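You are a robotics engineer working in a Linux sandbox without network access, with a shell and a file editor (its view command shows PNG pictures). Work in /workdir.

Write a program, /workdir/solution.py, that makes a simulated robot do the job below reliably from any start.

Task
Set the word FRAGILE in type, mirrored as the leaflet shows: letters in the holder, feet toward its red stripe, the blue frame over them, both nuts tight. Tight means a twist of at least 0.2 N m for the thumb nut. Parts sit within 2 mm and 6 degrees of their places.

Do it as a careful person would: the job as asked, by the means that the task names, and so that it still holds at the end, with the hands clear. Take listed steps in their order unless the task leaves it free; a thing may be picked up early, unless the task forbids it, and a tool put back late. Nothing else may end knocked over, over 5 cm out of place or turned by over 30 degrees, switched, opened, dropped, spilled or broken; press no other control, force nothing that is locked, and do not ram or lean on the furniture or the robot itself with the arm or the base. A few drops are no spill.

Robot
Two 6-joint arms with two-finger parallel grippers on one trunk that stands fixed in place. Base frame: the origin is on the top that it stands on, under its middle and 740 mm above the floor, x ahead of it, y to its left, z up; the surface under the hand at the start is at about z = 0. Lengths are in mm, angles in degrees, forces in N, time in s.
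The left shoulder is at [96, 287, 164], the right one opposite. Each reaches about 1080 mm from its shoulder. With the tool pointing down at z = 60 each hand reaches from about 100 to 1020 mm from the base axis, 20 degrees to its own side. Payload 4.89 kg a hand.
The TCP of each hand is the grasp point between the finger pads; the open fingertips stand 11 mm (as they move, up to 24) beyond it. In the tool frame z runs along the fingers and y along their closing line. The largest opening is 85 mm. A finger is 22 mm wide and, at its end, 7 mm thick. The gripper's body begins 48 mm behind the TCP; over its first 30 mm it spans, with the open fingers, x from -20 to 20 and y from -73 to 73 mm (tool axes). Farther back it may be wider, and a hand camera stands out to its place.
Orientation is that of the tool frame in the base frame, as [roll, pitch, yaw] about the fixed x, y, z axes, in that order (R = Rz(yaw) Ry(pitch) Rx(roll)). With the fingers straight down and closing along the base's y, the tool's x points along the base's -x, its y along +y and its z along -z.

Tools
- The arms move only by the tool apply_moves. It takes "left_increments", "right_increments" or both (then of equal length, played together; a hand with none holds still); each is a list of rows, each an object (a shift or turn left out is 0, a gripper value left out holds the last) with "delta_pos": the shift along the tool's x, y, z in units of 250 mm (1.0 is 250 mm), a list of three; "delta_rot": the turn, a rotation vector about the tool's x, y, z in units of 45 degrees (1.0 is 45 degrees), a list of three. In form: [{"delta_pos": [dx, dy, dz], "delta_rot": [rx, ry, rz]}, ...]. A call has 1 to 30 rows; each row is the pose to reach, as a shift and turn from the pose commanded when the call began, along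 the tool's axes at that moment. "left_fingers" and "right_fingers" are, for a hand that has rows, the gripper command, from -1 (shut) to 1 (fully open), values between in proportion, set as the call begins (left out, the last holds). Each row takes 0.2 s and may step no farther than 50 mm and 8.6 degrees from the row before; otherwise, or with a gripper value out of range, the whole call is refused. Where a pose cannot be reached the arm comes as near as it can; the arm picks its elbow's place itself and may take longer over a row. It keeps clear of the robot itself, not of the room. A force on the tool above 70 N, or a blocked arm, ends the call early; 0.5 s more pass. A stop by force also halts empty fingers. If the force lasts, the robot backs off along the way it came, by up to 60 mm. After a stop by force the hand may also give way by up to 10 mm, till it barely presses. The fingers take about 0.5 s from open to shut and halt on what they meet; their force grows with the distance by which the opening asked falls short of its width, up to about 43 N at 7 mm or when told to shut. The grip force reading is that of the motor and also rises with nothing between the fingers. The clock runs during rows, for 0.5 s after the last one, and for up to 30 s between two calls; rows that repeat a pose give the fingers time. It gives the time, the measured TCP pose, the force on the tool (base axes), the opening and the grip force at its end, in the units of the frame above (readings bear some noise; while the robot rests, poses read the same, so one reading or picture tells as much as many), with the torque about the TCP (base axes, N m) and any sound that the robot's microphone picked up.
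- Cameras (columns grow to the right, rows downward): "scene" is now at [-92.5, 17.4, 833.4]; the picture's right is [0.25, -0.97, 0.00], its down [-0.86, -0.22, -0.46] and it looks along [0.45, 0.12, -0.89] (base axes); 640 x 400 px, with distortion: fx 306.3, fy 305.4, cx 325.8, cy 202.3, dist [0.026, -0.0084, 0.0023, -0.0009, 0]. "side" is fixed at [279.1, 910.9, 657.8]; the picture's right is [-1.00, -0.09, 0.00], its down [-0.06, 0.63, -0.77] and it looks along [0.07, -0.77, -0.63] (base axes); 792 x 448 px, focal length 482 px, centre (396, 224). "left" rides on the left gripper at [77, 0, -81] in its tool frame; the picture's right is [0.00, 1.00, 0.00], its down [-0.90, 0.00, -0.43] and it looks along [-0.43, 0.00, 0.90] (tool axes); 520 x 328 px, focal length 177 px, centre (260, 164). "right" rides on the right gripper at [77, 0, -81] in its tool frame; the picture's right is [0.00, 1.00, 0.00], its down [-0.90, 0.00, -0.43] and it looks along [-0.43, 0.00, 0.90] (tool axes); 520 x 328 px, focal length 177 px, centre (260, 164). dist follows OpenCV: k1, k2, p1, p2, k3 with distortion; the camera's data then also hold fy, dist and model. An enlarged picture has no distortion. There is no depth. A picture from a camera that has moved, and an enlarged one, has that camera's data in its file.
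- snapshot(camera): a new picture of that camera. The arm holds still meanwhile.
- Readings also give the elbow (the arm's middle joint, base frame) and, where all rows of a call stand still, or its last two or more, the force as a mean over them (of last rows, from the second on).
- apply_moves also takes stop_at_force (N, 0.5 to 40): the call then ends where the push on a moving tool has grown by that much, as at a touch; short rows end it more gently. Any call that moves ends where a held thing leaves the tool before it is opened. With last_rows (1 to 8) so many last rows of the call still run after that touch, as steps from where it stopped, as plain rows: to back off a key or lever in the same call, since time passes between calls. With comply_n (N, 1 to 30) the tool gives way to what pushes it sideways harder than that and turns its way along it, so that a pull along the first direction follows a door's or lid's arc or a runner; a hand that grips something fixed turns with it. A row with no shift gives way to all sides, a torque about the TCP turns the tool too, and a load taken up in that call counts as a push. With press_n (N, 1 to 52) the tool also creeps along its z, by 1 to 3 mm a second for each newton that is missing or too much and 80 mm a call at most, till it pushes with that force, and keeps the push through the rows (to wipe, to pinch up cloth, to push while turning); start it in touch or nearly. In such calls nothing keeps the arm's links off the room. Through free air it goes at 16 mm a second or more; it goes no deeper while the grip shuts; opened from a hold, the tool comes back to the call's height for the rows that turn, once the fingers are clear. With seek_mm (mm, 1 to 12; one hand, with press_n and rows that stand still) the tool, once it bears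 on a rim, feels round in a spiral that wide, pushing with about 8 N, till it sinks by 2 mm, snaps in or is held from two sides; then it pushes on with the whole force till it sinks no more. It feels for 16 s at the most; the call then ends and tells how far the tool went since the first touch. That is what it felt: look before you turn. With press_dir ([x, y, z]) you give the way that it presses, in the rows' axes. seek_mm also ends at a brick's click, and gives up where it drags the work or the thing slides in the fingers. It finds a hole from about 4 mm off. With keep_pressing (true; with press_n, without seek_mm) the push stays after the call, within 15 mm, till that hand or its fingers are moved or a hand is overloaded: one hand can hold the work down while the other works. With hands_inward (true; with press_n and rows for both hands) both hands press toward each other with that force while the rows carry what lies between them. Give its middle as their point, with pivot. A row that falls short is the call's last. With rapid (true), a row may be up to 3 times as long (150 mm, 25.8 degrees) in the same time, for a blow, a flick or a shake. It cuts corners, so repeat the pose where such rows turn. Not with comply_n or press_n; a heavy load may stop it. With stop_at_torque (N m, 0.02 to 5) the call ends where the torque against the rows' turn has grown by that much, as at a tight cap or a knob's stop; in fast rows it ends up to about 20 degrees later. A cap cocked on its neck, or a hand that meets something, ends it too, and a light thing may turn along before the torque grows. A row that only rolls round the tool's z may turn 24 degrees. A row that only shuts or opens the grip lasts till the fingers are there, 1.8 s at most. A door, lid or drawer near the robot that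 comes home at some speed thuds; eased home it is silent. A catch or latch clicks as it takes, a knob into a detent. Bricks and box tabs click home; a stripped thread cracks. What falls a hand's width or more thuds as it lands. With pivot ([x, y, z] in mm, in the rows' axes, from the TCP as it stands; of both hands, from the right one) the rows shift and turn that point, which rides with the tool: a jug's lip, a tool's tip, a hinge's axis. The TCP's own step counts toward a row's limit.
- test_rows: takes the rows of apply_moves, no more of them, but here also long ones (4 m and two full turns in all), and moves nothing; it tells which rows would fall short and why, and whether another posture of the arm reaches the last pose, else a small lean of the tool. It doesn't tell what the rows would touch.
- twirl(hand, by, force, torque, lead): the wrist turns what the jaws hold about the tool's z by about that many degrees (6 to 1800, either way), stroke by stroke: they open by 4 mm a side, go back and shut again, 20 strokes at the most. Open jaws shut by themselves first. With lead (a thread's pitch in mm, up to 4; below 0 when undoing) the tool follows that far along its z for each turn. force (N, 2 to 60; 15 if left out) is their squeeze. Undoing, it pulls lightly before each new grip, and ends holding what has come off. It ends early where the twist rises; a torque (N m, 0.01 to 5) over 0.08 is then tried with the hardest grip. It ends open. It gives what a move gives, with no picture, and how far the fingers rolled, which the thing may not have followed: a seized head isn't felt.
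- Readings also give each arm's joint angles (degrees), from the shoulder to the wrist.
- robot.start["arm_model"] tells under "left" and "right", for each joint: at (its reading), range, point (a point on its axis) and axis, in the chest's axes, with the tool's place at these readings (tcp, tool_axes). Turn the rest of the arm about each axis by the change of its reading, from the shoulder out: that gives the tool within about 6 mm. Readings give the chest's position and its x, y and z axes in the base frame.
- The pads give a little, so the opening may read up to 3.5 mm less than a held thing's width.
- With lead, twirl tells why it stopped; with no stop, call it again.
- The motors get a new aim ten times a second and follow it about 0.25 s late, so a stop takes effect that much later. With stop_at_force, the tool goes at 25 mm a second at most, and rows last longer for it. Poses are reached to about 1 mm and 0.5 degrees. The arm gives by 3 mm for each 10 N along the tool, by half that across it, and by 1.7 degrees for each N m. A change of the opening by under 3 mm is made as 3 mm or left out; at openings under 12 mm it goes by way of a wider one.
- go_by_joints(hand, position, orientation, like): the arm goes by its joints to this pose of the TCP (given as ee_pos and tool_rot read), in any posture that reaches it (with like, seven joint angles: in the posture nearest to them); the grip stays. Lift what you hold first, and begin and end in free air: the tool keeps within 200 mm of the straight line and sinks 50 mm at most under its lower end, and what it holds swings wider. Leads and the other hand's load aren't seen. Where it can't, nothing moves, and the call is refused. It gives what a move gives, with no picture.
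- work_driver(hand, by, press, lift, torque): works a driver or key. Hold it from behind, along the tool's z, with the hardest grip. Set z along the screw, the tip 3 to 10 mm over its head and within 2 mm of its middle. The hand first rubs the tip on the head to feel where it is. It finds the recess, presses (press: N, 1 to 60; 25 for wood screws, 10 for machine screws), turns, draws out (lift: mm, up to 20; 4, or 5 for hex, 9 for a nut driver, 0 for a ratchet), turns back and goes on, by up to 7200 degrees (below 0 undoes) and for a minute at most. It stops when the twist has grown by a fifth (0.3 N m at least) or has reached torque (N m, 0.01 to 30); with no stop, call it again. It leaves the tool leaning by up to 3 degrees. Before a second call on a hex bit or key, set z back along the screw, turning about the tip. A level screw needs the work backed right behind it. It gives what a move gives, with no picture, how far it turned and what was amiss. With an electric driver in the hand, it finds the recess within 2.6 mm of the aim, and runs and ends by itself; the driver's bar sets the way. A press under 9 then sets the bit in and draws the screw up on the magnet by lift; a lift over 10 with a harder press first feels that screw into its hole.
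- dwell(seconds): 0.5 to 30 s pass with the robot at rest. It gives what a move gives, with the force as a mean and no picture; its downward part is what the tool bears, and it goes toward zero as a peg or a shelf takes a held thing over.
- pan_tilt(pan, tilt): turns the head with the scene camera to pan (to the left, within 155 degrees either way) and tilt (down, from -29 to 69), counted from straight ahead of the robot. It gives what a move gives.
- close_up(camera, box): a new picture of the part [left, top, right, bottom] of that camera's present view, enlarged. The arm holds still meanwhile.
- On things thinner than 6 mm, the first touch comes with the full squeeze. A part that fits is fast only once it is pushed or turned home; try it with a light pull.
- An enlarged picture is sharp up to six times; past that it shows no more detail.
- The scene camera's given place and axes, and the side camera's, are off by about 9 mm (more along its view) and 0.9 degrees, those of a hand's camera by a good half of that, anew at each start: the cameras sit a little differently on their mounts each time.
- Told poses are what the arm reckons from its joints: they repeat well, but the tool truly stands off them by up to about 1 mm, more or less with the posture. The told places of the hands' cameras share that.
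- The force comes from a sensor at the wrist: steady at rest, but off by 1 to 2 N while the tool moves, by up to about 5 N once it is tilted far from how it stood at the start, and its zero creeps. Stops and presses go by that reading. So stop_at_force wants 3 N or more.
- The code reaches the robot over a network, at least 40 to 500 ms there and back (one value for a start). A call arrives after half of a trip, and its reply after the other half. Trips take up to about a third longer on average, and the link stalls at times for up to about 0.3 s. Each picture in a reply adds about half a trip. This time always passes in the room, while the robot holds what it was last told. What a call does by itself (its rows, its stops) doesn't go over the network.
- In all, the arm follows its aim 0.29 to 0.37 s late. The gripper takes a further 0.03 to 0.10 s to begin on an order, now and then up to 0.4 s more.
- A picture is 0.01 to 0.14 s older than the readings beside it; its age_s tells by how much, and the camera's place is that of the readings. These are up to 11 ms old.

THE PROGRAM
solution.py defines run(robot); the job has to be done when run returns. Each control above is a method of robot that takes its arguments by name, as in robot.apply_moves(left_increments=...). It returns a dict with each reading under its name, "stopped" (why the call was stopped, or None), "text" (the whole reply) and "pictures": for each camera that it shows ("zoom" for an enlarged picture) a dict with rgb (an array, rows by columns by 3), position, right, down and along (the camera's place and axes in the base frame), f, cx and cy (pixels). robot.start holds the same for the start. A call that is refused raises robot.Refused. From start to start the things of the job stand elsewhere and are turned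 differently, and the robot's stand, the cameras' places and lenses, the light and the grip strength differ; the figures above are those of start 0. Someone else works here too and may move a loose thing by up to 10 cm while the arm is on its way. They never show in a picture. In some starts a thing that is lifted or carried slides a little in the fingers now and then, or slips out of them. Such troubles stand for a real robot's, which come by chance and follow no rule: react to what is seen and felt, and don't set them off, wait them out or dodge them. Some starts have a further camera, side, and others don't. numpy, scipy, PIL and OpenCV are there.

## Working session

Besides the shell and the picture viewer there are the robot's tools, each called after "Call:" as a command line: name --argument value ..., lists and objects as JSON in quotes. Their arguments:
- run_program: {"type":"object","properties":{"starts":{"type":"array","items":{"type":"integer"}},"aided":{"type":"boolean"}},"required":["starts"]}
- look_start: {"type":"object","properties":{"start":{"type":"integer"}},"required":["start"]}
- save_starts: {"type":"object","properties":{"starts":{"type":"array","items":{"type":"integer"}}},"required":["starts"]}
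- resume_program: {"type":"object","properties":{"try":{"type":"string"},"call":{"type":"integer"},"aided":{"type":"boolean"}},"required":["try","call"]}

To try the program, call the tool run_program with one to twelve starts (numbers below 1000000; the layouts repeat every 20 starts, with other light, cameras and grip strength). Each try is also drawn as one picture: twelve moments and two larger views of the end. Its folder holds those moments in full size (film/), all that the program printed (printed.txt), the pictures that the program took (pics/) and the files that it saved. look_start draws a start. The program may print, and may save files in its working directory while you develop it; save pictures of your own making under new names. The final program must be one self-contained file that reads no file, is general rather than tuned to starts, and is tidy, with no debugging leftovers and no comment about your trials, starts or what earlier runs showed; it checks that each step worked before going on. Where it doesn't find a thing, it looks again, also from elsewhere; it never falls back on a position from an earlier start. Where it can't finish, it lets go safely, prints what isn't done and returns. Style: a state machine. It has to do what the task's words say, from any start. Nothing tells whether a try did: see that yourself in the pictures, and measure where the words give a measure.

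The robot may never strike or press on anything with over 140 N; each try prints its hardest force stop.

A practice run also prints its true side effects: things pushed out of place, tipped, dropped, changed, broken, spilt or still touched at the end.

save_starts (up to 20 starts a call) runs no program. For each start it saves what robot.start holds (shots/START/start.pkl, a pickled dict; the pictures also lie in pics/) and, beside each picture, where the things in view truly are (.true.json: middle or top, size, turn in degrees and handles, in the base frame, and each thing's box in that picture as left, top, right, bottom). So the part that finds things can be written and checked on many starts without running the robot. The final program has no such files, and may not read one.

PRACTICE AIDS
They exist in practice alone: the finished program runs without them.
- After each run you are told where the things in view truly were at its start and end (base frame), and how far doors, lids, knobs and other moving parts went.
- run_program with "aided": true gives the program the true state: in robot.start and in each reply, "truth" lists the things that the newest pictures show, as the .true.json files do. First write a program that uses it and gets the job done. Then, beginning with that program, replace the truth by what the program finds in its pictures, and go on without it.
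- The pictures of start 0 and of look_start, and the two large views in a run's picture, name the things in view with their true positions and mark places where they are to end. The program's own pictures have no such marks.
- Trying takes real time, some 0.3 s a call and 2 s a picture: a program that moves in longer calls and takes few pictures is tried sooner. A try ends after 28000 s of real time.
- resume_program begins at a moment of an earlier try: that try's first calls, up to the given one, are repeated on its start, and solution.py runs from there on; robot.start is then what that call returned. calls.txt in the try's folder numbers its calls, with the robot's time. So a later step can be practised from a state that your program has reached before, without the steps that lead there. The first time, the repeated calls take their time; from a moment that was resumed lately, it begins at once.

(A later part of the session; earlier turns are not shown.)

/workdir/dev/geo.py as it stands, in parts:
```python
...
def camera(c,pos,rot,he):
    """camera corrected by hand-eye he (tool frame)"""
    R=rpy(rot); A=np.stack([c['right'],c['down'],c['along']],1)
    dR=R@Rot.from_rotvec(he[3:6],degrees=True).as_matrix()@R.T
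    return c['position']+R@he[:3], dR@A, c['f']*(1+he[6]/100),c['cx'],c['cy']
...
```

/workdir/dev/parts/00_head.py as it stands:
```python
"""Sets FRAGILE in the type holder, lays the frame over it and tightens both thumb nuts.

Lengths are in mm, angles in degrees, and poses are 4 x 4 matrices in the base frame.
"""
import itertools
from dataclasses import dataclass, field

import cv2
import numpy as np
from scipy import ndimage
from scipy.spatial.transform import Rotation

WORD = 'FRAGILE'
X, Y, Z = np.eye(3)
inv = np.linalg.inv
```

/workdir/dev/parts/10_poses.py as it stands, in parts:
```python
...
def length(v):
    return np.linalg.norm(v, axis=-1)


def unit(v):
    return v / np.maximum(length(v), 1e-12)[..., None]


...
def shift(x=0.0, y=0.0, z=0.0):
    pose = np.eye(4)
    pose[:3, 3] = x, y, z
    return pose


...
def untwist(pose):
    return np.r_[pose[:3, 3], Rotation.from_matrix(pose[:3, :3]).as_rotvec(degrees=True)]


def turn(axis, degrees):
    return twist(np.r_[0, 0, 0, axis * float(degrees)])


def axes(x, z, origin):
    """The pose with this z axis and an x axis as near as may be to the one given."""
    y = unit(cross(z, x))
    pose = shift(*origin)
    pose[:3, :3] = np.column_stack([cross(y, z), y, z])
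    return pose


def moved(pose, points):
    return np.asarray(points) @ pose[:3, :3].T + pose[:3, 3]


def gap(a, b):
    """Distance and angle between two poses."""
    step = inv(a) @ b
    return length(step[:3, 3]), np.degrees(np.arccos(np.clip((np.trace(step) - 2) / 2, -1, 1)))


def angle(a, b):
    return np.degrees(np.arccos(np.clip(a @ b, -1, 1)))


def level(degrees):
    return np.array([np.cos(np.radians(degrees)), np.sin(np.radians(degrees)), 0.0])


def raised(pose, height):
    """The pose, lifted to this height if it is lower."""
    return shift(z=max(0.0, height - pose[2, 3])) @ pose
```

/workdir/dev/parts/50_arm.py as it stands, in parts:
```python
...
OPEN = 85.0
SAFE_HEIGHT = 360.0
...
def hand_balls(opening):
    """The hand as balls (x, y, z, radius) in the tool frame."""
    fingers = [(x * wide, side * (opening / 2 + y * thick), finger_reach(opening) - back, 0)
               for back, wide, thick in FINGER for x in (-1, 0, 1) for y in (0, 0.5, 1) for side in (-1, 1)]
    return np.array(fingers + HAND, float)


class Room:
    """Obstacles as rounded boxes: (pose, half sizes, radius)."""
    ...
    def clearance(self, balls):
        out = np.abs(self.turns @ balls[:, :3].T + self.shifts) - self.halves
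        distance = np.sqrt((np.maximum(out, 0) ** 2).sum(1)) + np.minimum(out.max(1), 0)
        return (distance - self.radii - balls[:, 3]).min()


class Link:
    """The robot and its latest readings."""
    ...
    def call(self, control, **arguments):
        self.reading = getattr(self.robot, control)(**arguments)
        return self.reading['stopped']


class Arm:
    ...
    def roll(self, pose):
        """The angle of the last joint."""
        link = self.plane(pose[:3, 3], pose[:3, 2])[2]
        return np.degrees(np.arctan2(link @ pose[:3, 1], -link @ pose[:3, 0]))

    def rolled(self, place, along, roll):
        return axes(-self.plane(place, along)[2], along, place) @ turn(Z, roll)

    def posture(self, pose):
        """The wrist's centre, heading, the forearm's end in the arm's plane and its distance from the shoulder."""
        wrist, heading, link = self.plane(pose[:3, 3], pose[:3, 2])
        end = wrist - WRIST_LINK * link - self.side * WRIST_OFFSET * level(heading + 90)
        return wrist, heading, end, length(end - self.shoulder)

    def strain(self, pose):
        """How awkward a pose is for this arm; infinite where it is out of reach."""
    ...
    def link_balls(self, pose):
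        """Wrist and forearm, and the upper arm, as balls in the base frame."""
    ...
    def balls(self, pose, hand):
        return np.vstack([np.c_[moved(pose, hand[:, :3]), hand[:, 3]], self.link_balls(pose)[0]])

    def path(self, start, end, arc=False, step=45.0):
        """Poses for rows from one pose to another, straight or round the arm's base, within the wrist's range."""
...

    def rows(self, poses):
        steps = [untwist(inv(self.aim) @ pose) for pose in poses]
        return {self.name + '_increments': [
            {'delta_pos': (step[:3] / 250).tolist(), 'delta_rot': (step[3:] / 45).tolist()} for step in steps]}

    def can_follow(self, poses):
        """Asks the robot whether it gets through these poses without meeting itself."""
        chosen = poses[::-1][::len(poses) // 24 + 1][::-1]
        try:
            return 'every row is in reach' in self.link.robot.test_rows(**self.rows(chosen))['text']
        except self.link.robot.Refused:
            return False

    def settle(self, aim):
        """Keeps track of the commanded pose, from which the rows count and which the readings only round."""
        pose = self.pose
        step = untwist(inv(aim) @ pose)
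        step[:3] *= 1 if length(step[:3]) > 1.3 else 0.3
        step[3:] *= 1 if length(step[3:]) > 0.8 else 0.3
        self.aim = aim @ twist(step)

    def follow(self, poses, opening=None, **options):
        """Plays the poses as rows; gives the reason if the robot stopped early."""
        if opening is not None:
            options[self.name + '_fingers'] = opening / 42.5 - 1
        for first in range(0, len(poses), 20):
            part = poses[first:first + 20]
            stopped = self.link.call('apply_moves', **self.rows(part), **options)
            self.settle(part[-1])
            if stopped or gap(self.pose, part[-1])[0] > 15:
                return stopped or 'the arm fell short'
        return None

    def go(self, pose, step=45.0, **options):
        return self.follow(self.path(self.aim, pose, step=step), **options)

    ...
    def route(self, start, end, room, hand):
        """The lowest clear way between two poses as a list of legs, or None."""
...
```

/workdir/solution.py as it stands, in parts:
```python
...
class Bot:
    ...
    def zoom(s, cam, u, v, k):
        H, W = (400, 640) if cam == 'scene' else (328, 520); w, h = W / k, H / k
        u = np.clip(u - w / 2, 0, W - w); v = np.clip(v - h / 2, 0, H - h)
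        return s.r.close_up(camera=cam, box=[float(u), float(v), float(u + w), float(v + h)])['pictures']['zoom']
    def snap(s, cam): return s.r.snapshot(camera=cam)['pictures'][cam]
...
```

```bash
cd /workdir/dev; cat > parts/20_camera.py <<'EOF'
# ---------------------------------------------------------------- cameras

def camera_pose(picture):
    return axes(np.asarray(picture['right']), unit(np.asarray(picture['along'])), picture['position'])


class Camera:
    """A camera that rides on something; `error` is how it truly sits against the place that it tells."""

    def __init__(self, robot, name, carrier):
        self.robot, self.name, self.carrier = robot, name, carrier
        picture = robot.snapshot(camera=name)['pictures'][name]
        self.size = np.array(picture['rgb'].shape[1::-1], float)
        self.focal, self.centre = picture['f'], np.array([picture['cx'], picture['cy']])
        self.mount = inv(carrier()) @ camera_pose(picture)
        self.error = np.eye(4)

    def pixels(self, points):
        local = moved(inv(self.carrier() @ self.mount @ self.error), points)
        return self.centre + self.focal * local[..., :2] / np.maximum(local[..., 2:], 1)

    def enlarge(self, pixel, zoom):
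        size = self.size / np.clip(zoom, 1.01, 6)
        corner = np.clip(pixel - size / 2, 0, self.size - size - 0.01)
        reply = self.robot.close_up(camera=self.name, box=np.r_[corner, corner + size].tolist())
        picture = reply['pictures']['zoom']
        return View(picture['rgb'], camera_pose(picture), picture['f'], (picture['cx'], picture['cy']), self)

    def look(self, point, zoom):
        return self.enlarge(self.pixels(point), zoom)


class View:
    """A picture without distortion and the pose of its camera (x right, y down, z along the view)."""

    def __init__(self, rgb, told, focal, centre, camera=None):
        self.rgb, self.told, self.focal, self.centre, self.camera = rgb, told, focal, np.asarray(centre), camera
        self.size = np.array(rgb.shape[1::-1])


EOF
cat > x3run.py <<'EOF'
import pickle
def block(t):
    return shift(*t['centre'])@turn(Z,t['yaw']), np.array(t['size'])/2, 0
def run(robot):
    link=Link(robot); arms={n:Arm(link,n) for n in ('left','right')}
    world={}
    def note(tr):
        for t in tr:
            k=t['name']
            if k=='thumb nut':
                o=[q for q in world if q.startswith(k) and length(np.subtract(world[q]['centre'],t['centre']))<15]
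                k=o[0] if o else k+str(len(world))
            world[k]=t
    note(robot.start['truth'])
    legs={n:a.path(a.aim,raised(a.aim,SAFE_HEIGHT))+a.path(raised(a.aim,SAFE_HEIGHT),a.parking,True) for n,a in arms.items()}
    N=max(map(len,legs.values())); legs={n:p+[p[-1]]*(N-len(p)) for n,p in legs.items()}
    for i in range(0,N,20):
        print(link.call('apply_moves',**arms['left'].rows(legs['left'][i:i+20]),**arms['right'].rows(legs['right'][i:i+20])))
        for n,a in arms.items(): a.settle(legs[n][i:i+20][-1])
    robot.pan_tilt(pan=0,tilt=62)
    head=Camera(robot,'scene',lambda:np.eye(4))
    r=robot.snapshot(camera='scene'); note(r['truth'])
    D=dict(wide=r['pictures']['scene'],truth=list(world.values()),tiles=[],views=[])
    def keep(v,**kw): return dict(rgb=v.rgb,told=v.told,focal=v.focal,centre=v.centre,**kw)
    spots=np.array([[x,y,0] for x in range(0,661,30) for y in range(-510,631,30)]); uv=head.pixels(spots)
    lo,hi=np.maximum(uv.min(0),0),np.minimum(uv.max(0),head.size)
    zoom=min(6,1600/head.focal); size=head.size/zoom; lap=70*head.focal/950
    n=np.ceil((hi-lo-lap)/(size-lap)).astype(int)
    for v in np.linspace(lo[1]+size[1]/2,hi[1]-size[1]/2,n[1]):
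        for u in np.linspace(lo[0]+size[0]/2,hi[0]-size[0]/2,n[0]):
            if (np.abs(uv-[u,v])<(size-lap)/2).all(1).any(): D['tiles'].append(keep(head.enlarge(np.array([u,v]),zoom)))
    print(n,len(D['tiles']))
    def room(arm):
        B=[(shift(z=-500),(3000,3000,500),0),(shift(-40,0,300),(20,0,500),50)]
        for k,t in world.items():
            if k=='type leaflet':
                B.append((shift(*t['centre'])@turn(Z,t['yaw']+90)@shift(-96,0,-133)@turn(Y,-57)@shift(160,0,-100),(160,210,100),0))
            elif 'board' not in k and 'leaflet' not in k: B.append(block(t))
        for a in arms.values():
            B.append((shift(*a.shoulder)@shift(z=-80),(0,0,80),80))
            if a is not arm: B+=[(shift(*b[:3]),(0,0,0),b[3]) for b in np.vstack(a.link_balls(a.aim))]
        return Room(B)
    hand=hand_balls(OPEN)
    def travel(arm,T):
        legs=arm.route(arm.aim,T,room(arm),hand)
        if legs is None: print('no route'); return False
        if not legs: return True
        if not arm.can_follow(sum(legs,[])): print('refused',arm.name,np.round(T[:3,3]),round(arm.posture(T)[3])); return False
        for leg in legs:
            s=arm.follow(leg)
            if s: print('STOP',s)
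        print('   dev',np.round(gap(T,arm.pose),2),np.round(gap(T,arm.aim),2))
        return True
    def options(arm,target,dist,pref):
        out=[]; eye=arm.camera.mount[:3,3]
        for yaw,lean,beta in itertools.product(range(0,360,15),(0,-20,20),(15,30,45)):
            T=axes(level(yaw),-Z,(0,0,0))@turn(Y,lean); ray=T[:3,:3]@[-np.sin(np.radians(beta)),0,np.cos(np.radians(beta))]
            T[:3,3]=target-dist*ray-T[:3,:3]@eye
            c=arm.strain(T)+pref(T,ray,beta)+abs(arm.roll(T)-arm.roll(arm.aim))/400
            if np.isfinite(c): out.append((c,T))
        return sorted(out,key=lambda o:o[0])
    def look(arm,target,dist,pref,zoom,tag):
        R=room(arm); tries=0
        for c,T in options(arm,target,dist,pref):
            if R.clearance(arm.balls(T,hand))<15: continue
            tries+=1
            if travel(arm,T):
                cam=arm.camera; size=cam.size/zoom; corner=np.clip(cam.pixels(target)-size/2,0,cam.size-size-.01)
                r=robot.close_up(camera=arm.name,box=np.r_[corner,corner+size].tolist()); p=r['pictures']['zoom']; note(r['truth'])
                D['views'].append(dict(rgb=p['rgb'],told=camera_pose(p),focal=p['f'],centre=(p['cx'],p['cy']),tag=tag,hand=arm.name,tool=arm.pose,truth=r['truth'],target=target))
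                print(tag,arm.name,round(c,2),round(link.reading['time_s']))
                return True
            if tries>4: break
        print('NO LOOK',tag); return False
    h=world['type holder']; H=shift(*h['centre'][:2])@turn(Z,h['yaw'])
    parts=[k for k in world if k.startswith(('letter','thumb','clamp frame'))]
    def best(k):
        t=np.array(world[k]['centre'])
        return min(arms,key=lambda n:(options(arms[n],t,175,lambda T,r,b:b/30)+[(99,0)])[0][0]+length(t-arms[n].shoulder)/1000)
    who={k:best(k) for k in parts}
    for n,arm in arms.items():
        ways=sorted(range(4),key=lambda k:-arm.roll(axes(level(h['yaw']+90*k),-Z,h['centre'])))
        for k in ways:
            d=level(h['yaw']+90*k); x=(-85,-85,85,85)[k] if k%2 else (85 if k==0 else -85)
            look(arm,moved(H,[x,0,20]),190,lambda T,r,b:angle(T[:3,0],d)/10+abs(b-30)/10,1.6,'holder')
        for k in sorted([k for k in parts if who[k]==n],key=lambda k:world[k]['centre'][1]):
            t=np.array(world[k]['centre'])
            if 'frame' in k: look(arm,t,240,lambda T,r,b:b/30+abs(T[0,0])*3,1.3,k); continue
            look(arm,t,175,lambda T,r,b:b/30,2.4,k)
            if world[k]['tilt']>30:
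                for s in (0,180):
                    d=level(world[k]['yaw']+s+90*(0 if world[k]['tilt']>60 else 1)+30)
                    look(arm,np.array(world[k]['centre']),200,lambda T,r,b:-6*(r@d),2.6,k)
        travel(arm,arm.parking)
    pickle.dump(D,open('data.pkl','wb'))
EOF
cat parts/00_head.py parts/10_poses.py parts/20_camera.py parts/50_arm.py x3run.py > ../solution.py; python -m pyflakes ../solution.py 2>/dev/null | head
```

```text
(no output)
```

Call:
run_program --starts '[101,108,110,115]' --aided true

```text
start 101: the program ran to its end; ended at 95 s after 104 calls; force stops 0; side effects: none; picture: runs/014_start101/film.png
truly, at the start (base frame, mm): type holder middle [389.0, 22.0, 20.0], turned -72.0 degrees; letter g type middle [272.0, 30.0, 18.0], turned -32.0 degrees; letter e type middle [434.0, 427.0, 22.0], turned 19.0 degrees; letter i type middle [373.0, 371.0, 24.0], turned -30.0 degrees; letter r type middle [360.0, 298.0, 24.0], turned 142.0 degrees; letter f type middle [289.0, 462.0, 18.0], turned -83.0 degrees; letter l type middle [531.0, 332.0, 18.0], turned 34.0 degrees; letter a type middle [347.0, 196.0, 10.0], turned 111.0 degrees; clamp frame middle [378.0, -185.0, 22.0], turned 0.0 degrees; thumb nut middle [338.0, -270.0, 13.0], turned 90.0 degrees; thumb nut middle [412.0, -248.0, 13.0], turned -61.0 degrees; type leaflet middle [623.0, 40.0, 133.0], turned -90.0 degrees; letter p type middle [426.0, 263.0, 24.0], turned -87.0 degrees; type board middle [365.0, 320.0, 3.0], turned -89.0 degrees; clamp board middle [378.0, -225.0, 9.0], turned -90.0 degrees; letter t type middle [304.0, 377.0, 24.0], turned -92.0 degrees
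truly, at the end (base frame, mm): type holder middle [389.0, 22.0, 20.0], turned -72.0 degrees; letter g type middle [272.0, 30.0, 18.0], turned -32.0 degrees; letter e type middle [434.0, 427.0, 22.0], turned 19.0 degrees; letter i type middle [373.0, 371.0, 24.0], turned -30.0 degrees; letter r type middle [360.0, 298.0, 24.0], turned 142.0 degrees; letter f type middle [289.0, 462.0, 18.0], turned -83.0 degrees; letter l type middle [531.0, 332.0, 18.0], turned 34.0 degrees; letter a type middle [347.0, 196.0, 10.0], turned 111.0 degrees; clamp frame middle [378.0, -185.0, 22.0], turned 0.0 degrees; thumb nut middle [338.0, -270.0, 13.0], turned 90.0 degrees; thumb nut middle [412.0, -248.0, 13.0], turned -61.0 degrees; clamp board middle [378.0, -225.0, 9.0], turned -90.0 degrees; type leaflet middle [623.0, 40.0, 133.0], turned -90.0 degrees
None
None
[5 4] 20
refused left [380. 108. 103.] 373
refused left [378. 112. 103.] 369
refused left [336.  96. 122.] 364
refused left [418. 118.  72.] 380
refused left [381. 103. 103.] 377
NO LOOK holder
refused left [358. 120. 103.] 350
refused left [353. 119. 103.] 349
refused left [369.  76. 122.] 397
refused left [347. 158.  72.] 304
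refused left [362. 121. 103.] 353
NO LOOK holder
   dev [0.38 0.22] [0.11 0.07]
holder left 0.44 29
   dev [0.77 0.3 ] [0.23 0.09]
holder left 0.52 32
   dev [1.06 0.1 ] [0.32 0.03]
letter g type left 0.5 35
   dev [0.7  0.28] [0.21 0.08]
letter a type left 0.5 37
   dev [0.47 0.25] [0.14 0.07]
letter a type left -3.95 39
   dev [0.44 0.22] [0.13 0.07]
letter a type left -3.79 44
   dev [0.4 0.1] [0.12 0.03]
letter p type left 0.52 46
   dev [1.1 0.2] [0.33 0.06]
letter r type left 0.51 48
   dev [0.25 0.1 ] [0.08 0.03]
letter l type left 0.51 50
   dev [0.85 0.14] [0.25 0.04]
letter i type left 0.51 52
   dev [0.47 0.17] [0.14 0.05]
letter t type left 0.51 54
   dev [0.31 0.22] [0.09 0.07]
letter e type left 0.5 56
   dev [0.92 0.46] [0.28 0.14]
letter f type left 0.52 58
   dev [2.61 0.25] [2.61 0.07]
   dev [1.63 0.  ] [1.63 0.  ]
holder right 0.61 76
   dev [0.51 0.35] [0.15 0.1 ]
holder right 0.57 80
   dev [0.75 0.14] [0.23 0.04]
holder right 0.53 84
   dev [0.53 0.22] [0.16 0.07]
holder right 0.48 87
   dev [1.19 0.4 ] [0.36 0.12]
thumb nut9 right 0.51 90
   dev [0.99 0.22] [0.3  0.07]
thumb nut10 right 0.51 92
   dev [0.49 0.33] [0.15 0.1 ]
clamp frame right 0.67 95
refused right [-202. -726.  360.] 520

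start 108: the program ran to its end; ended at 90 s after 104 calls; force stops 0; side effects: none; picture: runs/014_start108/film.png
truly, at the start (base frame, mm): type holder middle [338.0, 82.0, 20.0], turned -87.0 degrees; letter g type middle [124.0, 261.0, 18.0], turned 157.0 degrees; letter e type middle [430.0, 188.0, 18.0], turned -86.0 degrees; letter i type middle [333.0, 427.0, 24.0], turned -91.0 degrees; letter r type middle [331.0, 344.0, 24.0], turned 0.0 degrees; letter f type middle [393.0, 449.0, 24.0], turned 89.0 degrees; letter l type middle [229.0, 134.0, 18.0], turned -178.0 degrees; letter a type middle [184.0, 271.0, 10.0], turned -175.0 degrees; clamp frame middle [328.0, -135.0, 22.0], turned 0.0 degrees; thumb nut middle [326.0, -273.0, 7.0], turned -62.0 degrees; thumb nut middle [324.0, -190.0, 13.0], turned -176.0 degrees; type leaflet middle [573.0, 90.0, 133.0], turned -90.0 degrees; mailer leaflet middle [569.0, 925.0, 133.0], turned -90.0 degrees; letter t type middle [274.0, 434.0, 24.0], turned -99.0 degrees; clamp board middle [328.0, -175.0, 9.0], turned -90.0 degrees; type board middle [327.0, 370.0, 3.0], turned -96.0 degrees
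truly, at the end (base frame, mm): type holder middle [338.0, 82.0, 20.0], turned -87.0 degrees; letter g type middle [124.0, 261.0, 18.0], turned 157.0 degrees; letter e type middle [430.0, 188.0, 18.0], turned -86.0 degrees; letter i type middle [333.0, 427.0, 24.0], turned -91.0 degrees; letter r type middle [331.0, 344.0, 24.0], turned 0.0 degrees; letter f type middle [393.0, 449.0, 24.0], turned 89.0 degrees; letter l type middle [229.0, 134.0, 18.0], turned -178.0 degrees; letter a type middle [184.0, 271.0, 10.0], turned -175.0 degrees; clamp frame middle [328.0, -135.0, 22.0], turned 0.0 degrees; thumb nut middle [326.0, -273.0, 7.0], turned -62.0 degrees; thumb nut middle [324.0, -190.0, 13.0], turned -176.0 degrees; clamp board middle [328.0, -175.0, 9.0], turned -90.0 degrees; type leaflet middle [573.0, 90.0, 133.0], turned -90.0 degrees
None
None
[5 4] 20
refused left [351. 166. 103.] 318
refused left [350. 171. 103.] 315
refused left [305. 166. 122.] 302
refused left [390. 166.  72.] 331
refused left [322. 166. 104.] 230
NO LOOK holder
refused left [334. 184. 103.] 297
refused left [329. 184. 103.] 294
refused left [334. 138. 122.] 335
refused left [334. 224.  72.] 258
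refused left [338. 184. 103.] 300
NO LOOK holder
   dev [0.82 0.14] [0.25 0.04]
holder left 0.41 26
   dev [0.53 0.14] [0.16 0.04]
holder left 0.53 30
   dev [0.61 0.3 ] [0.18 0.09]
letter l type left 0.51 32
   dev [0.97 0.1 ] [0.29 0.03]
letter e type left 0.51 34
   dev [0.78 0.28] [0.24 0.08]
letter g type left 0.95 37
   dev [0.54 0.3 ] [0.16 0.09]
letter a type left 0.94 38
refused left [254. 311.  44.] 202
refused left [229. 297.  88.] 221
refused left [221. 308.  88.] 203
refused left [194. 280. 123.] 227
refused left [241. 328.  44.] 176
NO LOOK letter a type
   dev [0.43 0.38] [0.13 0.12]
letter a type left -3.7 41
   dev [0.38 0.44] [0.11 0.13]
letter r type left 0.51 44
   dev [0.1  0.28] [0.03 0.08]
letter i type left 0.52 46
   dev [0.67 0.28] [0.2  0.08]
letter t type left 0.85 51
   dev [0.4  0.14] [0.12 0.04]
letter f type left 0.5 53
   dev [1.7  0.14] [1.7  0.04]
   dev [0.41 0.22] [0.12 0.07]
holder right 0.66 71
   dev [0.48 0.33] [0.15 0.1 ]
holder right 0.56 75
   dev [0.14 0.24] [0.04 0.07]
holder right 0.53 78
   dev [0.98 0.24] [0.29 0.07]
holder right 0.49 82
   dev [1.24 0.37] [0.37 0.11]
thumb nut9 right 0.5 85
   dev [0.5  0.28] [0.15 0.08]
thumb nut10 right 0.5 87
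   dev [1.18 0.24] [0.35 0.07]
clamp frame right 0.66 89
refused right [-202. -726.  360.] 520

start 110: the program ran to its end; ended at 127 s after 103 calls; force stops 0; side effects: none; picture: runs/014_start110/film.png
truly, at the start (base frame, mm): type holder middle [351.0, 52.0, 20.0], turned 5.0 degrees; letter g type middle [496.0, 437.0, 21.0], turned -103.0 degrees; letter e type middle [203.0, 171.0, 18.0], turned -156.0 degrees; letter i type middle [413.0, 419.0, 24.0], turned -76.0 degrees; letter r type middle [378.0, 365.0, 24.0], turned -92.0 degrees; letter f type middle [223.0, 463.0, 18.0], turned 97.0 degrees; letter l type middle [254.0, 450.0, 16.0], turned -7.0 degrees; letter a type middle [476.0, 492.0, 18.0], turned -89.0 degrees; clamp frame middle [387.0, -130.0, 22.0], turned 0.0 degrees; thumb nut middle [425.0, -261.0, 10.0], turned -52.0 degrees; thumb nut middle [376.0, -231.0, 13.0], turned -18.0 degrees; type leaflet middle [631.0, 96.0, 133.0], turned -90.0 degrees; mailer leaflet middle [618.0, 925.0, 133.0], turned -90.0 degrees; clamp board middle [386.0, -170.0, 9.0], turned -90.0 degrees
truly, at the end (base frame, mm): type holder middle [351.0, 52.0, 20.0], turned 5.0 degrees; letter g type middle [496.0, 437.0, 21.0], turned -103.0 degrees; letter e type middle [203.0, 171.0, 18.0], turned -156.0 degrees; letter i type middle [413.0, 419.0, 24.0], turned -76.0 degrees; letter r type middle [378.0, 365.0, 24.0], turned -92.0 degrees; letter f type middle [223.0, 463.0, 18.0], turned 97.0 degrees; letter l type middle [254.0, 450.0, 16.0], turned -7.0 degrees; letter a type middle [476.0, 492.0, 18.0], turned -89.0 degrees; clamp frame middle [387.0, -130.0, 22.0], turned 0.0 degrees; thumb nut middle [425.0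, -261.0, 10.0], turned -52.0 degrees; thumb nut middle [376.0, -231.0, 13.0], turned -18.0 degrees
None
None
[4 4] 16
refused left [454.  59. 103.] 454
refused left [453.  64. 103.] 451
refused left [408.  59. 122.] 432
refused left [493.  59.  72.] 472
refused left [451.  68. 103.] 447
NO LOOK holder
refused left [267.  63. 103.] 342
refused left [262.  62. 103.] 340
refused left [267.  17. 122.] 388
refused left [267. 102.  72.] 296
refused left [271.  62. 103.] 345
NO LOOK holder
   dev [0.16 0.54] [0.05 0.16]
holder left 0.61 34
   dev [1.11 0.22] [0.33 0.07]
holder left 0.69 38
   dev [1.64 0.24] [1.64 0.07]
letter e type left 0.51 41
   dev [1.18 0.32] [0.35 0.09]
letter r type left 0.5 44
   dev [1.04 0.1 ] [0.31 0.03]
letter i type left 0.52 46
   dev [0.82 0.24] [0.24 0.07]
letter g type left 0.51 48
   dev [0.68 0.22] [0.21 0.06]
letter l type left 0.94 51
refused left [219. 430.  94.] 215
refused left [225. 422.  94.] 214
   dev [0.6  0.14] [0.18 0.04]
letter l type left -1.22 57
   dev [0.42 0.28] [0.13 0.08]
letter l type left -3.43 62
   dev [0.47 0.3 ] [0.14 0.09]
letter f type left 0.95 65
   dev [0.28 0.46] [0.08 0.14]
letter a type left 0.5 67
   dev [0.89 0.37] [0.27 0.11]
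   dev [1.49 0.41] [1.49 0.12]
holder right 0.85 84
   dev [0.96 0.25] [0.29 0.07]
holder right 0.72 89
   dev [0.6  0.37] [0.18 0.11]
holder right 0.76 93
   dev [0.42 0.24] [0.13 0.07]
holder right 0.72 97
   dev [1.41 0.64] [1.41 0.19]
thumb nut9 right 0.5 100
   dev [1.81 0.22] [1.81 0.07]
thumb nut9 right -4.84 104
   dev [0.81 0.19] [0.24 0.06]
thumb nut9 right -4.06 111
   dev [0.24 0.17] [0.07 0.05]
thumb nut10 right 0.52 114
   dev [0.92 0.22] [0.27 0.07]
clamp frame right 0.51 116
   dev [1.22 0.22] [0.37 0.07]

start 115: the program ran to its end; ended at 98 s after 105 calls; force stops 0; side effects: none; picture: runs/014_start115/film.png
truly, at the start (base frame, mm): type holder middle [334.0, -40.0, 20.0], turned 54.0 degrees; letter g type middle [221.0, 132.0, 18.0], turned -173.0 degrees; letter e type middle [235.0, 353.0, 18.0], turned 146.0 degrees; letter i type middle [378.0, 323.0, 24.0], turned -85.0 degrees; letter r type middle [342.0, 257.0, 24.0], turned 85.0 degrees; letter f type middle [483.0, 44.0, 18.0], turned -55.0 degrees; letter l type middle [443.0, 156.0, 22.0], turned 142.0 degrees; letter a type middle [392.0, 444.0, 18.0], turned 173.0 degrees; clamp frame middle [378.0, -235.0, 22.0], turned 0.0 degrees; thumb nut middle [381.0, -286.0, 13.0], turned -172.0 degrees; thumb nut middle [415.0, -365.0, 10.0], turned -15.0 degrees; clamp board middle [378.0, -275.0, 9.0], turned -90.0 degrees; letter p type middle [438.0, 207.0, 24.0], turned -88.0 degrees; type leaflet middle [623.0, -10.0, 133.0], turned -90.0 degrees; type board middle [378.0, 265.0, 3.0], turned -90.0 degrees; letter t type middle [318.0, 323.0, 24.0], turned -93.0 degrees
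truly, at the end (base frame, mm): type holder middle [334.0, -40.0, 20.0], turned 54.0 degrees; letter g type middle [221.0, 132.0, 18.0], turned -173.0 degrees; letter e type middle [235.0, 353.0, 18.0], turned 146.0 degrees; letter i type middle [378.0, 323.0, 24.0], turned -85.0 degrees; letter r type middle [342.0, 257.0, 24.0], turned 85.0 degrees; letter f type middle [483.0, 44.0, 18.0], turned -55.0 degrees; letter l type middle [443.0, 156.0, 22.0], turned 142.0 degrees; letter a type middle [392.0, 444.0, 18.0], turned 173.0 degrees; clamp frame middle [378.0, -235.0, 22.0], turned 0.0 degrees; thumb nut middle [381.0, -286.0, 13.0], turned -172.0 degrees; thumb nut middle [415.0, -365.0, 10.0], turned -15.0 degrees
None
None
[5 4] 20
refused left [401.  24. 103.] 444
   dev [1.78 0.24] [1.78 0.07]
holder left 3.09 22
refused left [393.  44. 103.] 424
refused left [396.  41. 103.] 429
refused left [388.  46. 103.] 420
refused left [370.   4. 122.] 448
refused left [412.  78.  73.] 402
NO LOOK holder
   dev [0.55 0.28] [0.17 0.08]
holder left 0.93 28
   dev [1.23 0.33] [0.37 0.1 ]
holder left 0.83 32
   dev [1.22 0.41] [0.37 0.12]
letter f type left 0.5 34
   dev [1.5  0.22] [1.5  0.07]
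letter g type left 0.52 37
   dev [1.21 0.17] [0.36 0.05]
letter l type left 0.51 39
   dev [0.92 0.33] [0.28 0.1 ]
letter p type left 0.52 40
   dev [0.64 0.24] [0.19 0.07]
letter r type left 0.52 42
   dev [0.52 0.22] [0.16 0.07]
letter i type left 0.51 44
   dev [0.65 0.1 ] [0.2  0.03]
letter t type left 0.51 45
   dev [0.62 0.4 ] [0.19 0.12]
letter e type left 0.99 47
   dev [0.24 0.33] [0.07 0.1 ]
letter a type left 0.52 49
   dev [1.59 0.14] [1.59 0.04]
   dev [0.24 0.25] [0.07 0.07]
holder right 1.55 66
   dev [0.26 0.  ] [0.08 0.  ]
holder right 0.84 70
   dev [0.53 0.33] [0.16 0.1 ]
holder right 0.84 73
   dev [0.3 0.3] [0.09 0.09]
holder right 0.81 76
   dev [0.39 0.36] [0.12 0.11]
thumb nut10 right 0.5 79
   dev [0.23 0.34] [0.07 0.1 ]
thumb nut10 right -4.93 81
   dev [0.68 0.22] [0.21 0.07]
thumb nut10 right -3.71 88
   dev [0.76 0.24] [0.23 0.07]
thumb nut9 right 0.51 89
   dev [0.56 0.2 ] [0.17 0.06]
clamp frame right 0.57 91
   dev [0.67 0.33] [0.2 0.1]
```

```bash
cd /workdir/dev; cat > x4run.py <<'EOF'
def run(robot):
    link=Link(robot); a=Arm(link,'left')
    a.go(raised(a.aim,360)); a.follow(a.path(a.aim,a.parking,True))
    for roll in (60,120,160,-160):
        T=a.rolled(np.array([380.,108,300]),-Z,roll); poses=a.path(a.aim,T,True)
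        for unwrap in (0,1):
            rows=a.rows(poses[::-1][::len(poses)//24+1][::-1]); prev=np.zeros(3)
            if unwrap:
                for r in rows['left_increments']:
                    v=np.array(r['delta_rot']); v=min((v+k*8*unit(v) for k in (0,-1)),key=lambda w:length(w-prev)); prev=v; r['delta_rot']=v.tolist()
            try: r=robot.test_rows(**rows); print(roll,unwrap,r['text'][:260],[k for k in r])
            except robot.Refused as e: print(roll,unwrap,'REF',str(e)[:200])
EOF
cat parts/00_head.py parts/10_poses.py parts/20_camera.py parts/50_arm.py x4run.py > ../solution.py
```

```text
(no output)
```

Call:
run_program --starts '[101]' --aided true

```text
start 101: the program ran to its end; ended at 10 s after 12 calls; force stops 0; side effects: none; picture: runs/015_start101/film.png
truly, at the start (base frame, mm): type holder middle [389.0, 22.0, 20.0], turned -72.0 degrees; letter g type middle [272.0, 30.0, 18.0], turned -32.0 degrees; letter e type middle [434.0, 427.0, 22.0], turned 19.0 degrees; letter i type middle [373.0, 371.0, 24.0], turned -30.0 degrees; letter r type middle [360.0, 298.0, 24.0], turned 142.0 degrees; letter f type middle [289.0, 462.0, 18.0], turned -83.0 degrees; letter l type middle [531.0, 332.0, 18.0], turned 34.0 degrees; letter a type middle [347.0, 196.0, 10.0], turned 111.0 degrees; clamp frame middle [378.0, -185.0, 22.0], turned 0.0 degrees; thumb nut middle [338.0, -270.0, 13.0], turned 90.0 degrees; thumb nut middle [412.0, -248.0, 13.0], turned -61.0 degrees; type leaflet middle [623.0, 40.0, 133.0], turned -90.0 degrees; letter p type middle [426.0, 263.0, 24.0], turned -87.0 degrees; type board middle [365.0, 320.0, 3.0], turned -89.0 degrees; clamp board middle [378.0, -225.0, 9.0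], turned -90.0 degrees; letter t type middle [304.0, 377.0, 24.0], turned -92.0 degrees
truly, at the end (base frame, mm): type holder middle [389.0, 22.0, 20.0], turned -72.0 degrees; letter g type middle [272.0, 30.0, 18.0], turned -32.0 degrees; letter e type middle [434.0, 427.0, 22.0], turned 19.0 degrees; letter i type middle [373.0, 371.0, 24.0], turned -30.0 degrees; letter r type middle [360.0, 298.0, 24.0], turned 142.0 degrees; letter f type middle [289.0, 462.0, 18.0], turned -83.0 degrees; letter l type middle [531.0, 332.0, 18.0], turned 34.0 degrees; letter a type middle [347.0, 196.0, 10.0], turned 111.0 degrees; clamp frame middle [378.0, -185.0, 22.0], turned 0.0 degrees; thumb nut middle [338.0, -270.0, 13.0], turned 90.0 degrees; thumb nut middle [412.0, -248.0, 13.0], turned -61.0 degrees; type leaflet middle [623.0, 40.0, 133.0], turned -90.0 degrees; clamp board middle [378.0, -225.0, 9.0], turned -90.0 degrees
60 0 left hand would fall short: row 13, 14, 15, 16 (row 13: joint 6 at its end (1 is at the shoulder); short by 33.0 mm and 131.0 degrees; another posture of the arm reaches the last pose) ['stopped', 'text', 'left hand would fall short', 'truth', 'pictures']
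60 1 every row is in reach ['stopped', 'text', 'every row is in reach', 'truth', 'pictures']
120 0 left hand would fall short: row 13, 14, 15, 16, 17, 18, 19, 20 (row 13: joint 6 at its end (1 is at the shoulder); short by 22.0 mm and 104.0 degrees; another posture of the arm reaches the last pose) ['stopped', 'text', 'left hand would fall short', 'truth', 'pictures']
120 1 every row is in reach ['stopped', 'text', 'every row is in reach', 'truth', 'pictures']
160 0 left hand would fall short: row 13, 14, 15, 16, 17, 18, 19, 20, 21, 22, 23 (row 13: joint 6 at its end (1 is at the shoulder); short by 18.0 mm and 93.0 degrees; another posture of the arm reaches the last pose) ['stopped', 'text', 'left hand would fall short', 'truth', 'pictures']
160 1 every row is in reach ['stopped', 'text', 'every row is in reach', 'truth', 'pictures']
-160 0 every row is in reach ['stopped', 'text', 'every row is in reach', 'truth', 'pictures']
-160 1 every row is in reach ['stopped', 'text', 'every row is in reach', 'truth', 'pictures']
```

```bash
cd /workdir/dev; python - <<'EOF'
s=open('parts/50_arm.py').read()
old=s[s.index("    def rows(self, poses):"):s.index("    def can_follow")]
new='''    def rows(self, poses):
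        rows, rotation = [], np.zeros(3)
        for pose in poses:
            step = untwist(inv(self.aim) @ pose)
            rotation = min((step[3:], step[3:] - 360 * unit(step[3:])), key=lambda way: length(way - rotation))
            rows.append({'delta_pos': (step[:3] / 250).tolist(), 'delta_rot': (rotation / 45).tolist()})
        return {self.name + '_increments': rows}

'''
s=s.replace(old,new).replace("self.link.robot.test_rows(**self.rows(chosen))['text']","self.link.robot.test_rows(**self.rows(chosen))")
open('parts/50_arm.py','w').write(s)
s=open('x3run.py').read()
s=s.replace("import pickle\n","import pickle\nLOG=open('log.txt','w')\ndef print(*a): LOG.write(' '.join(map(str,a))+'\\n'); LOG.flush()\n")
s=s.replace("print('refused',arm.name,np.round(T[:3,3]),round(arm.posture(T)[3]))","ps=sum(legs,[]); print('refused',arm.name,np.round(T[:3,3]),round(arm.posture(T)[3]),round(angle(T[:3,2],-Z)),robot.test_rows(**arm.rows(ps[::-1][::len(ps)//24+1][::-1]))['text'])")
s=s.replace("D=dict(wide","D=dict(start=robot.start['truth'],wide")
open('x3run.py','w').write(s)
EOF
cat parts/00_head.py parts/10_poses.py parts/20_camera.py parts/50_arm.py x3run.py > ../solution.py
```

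```text
(no output)
```

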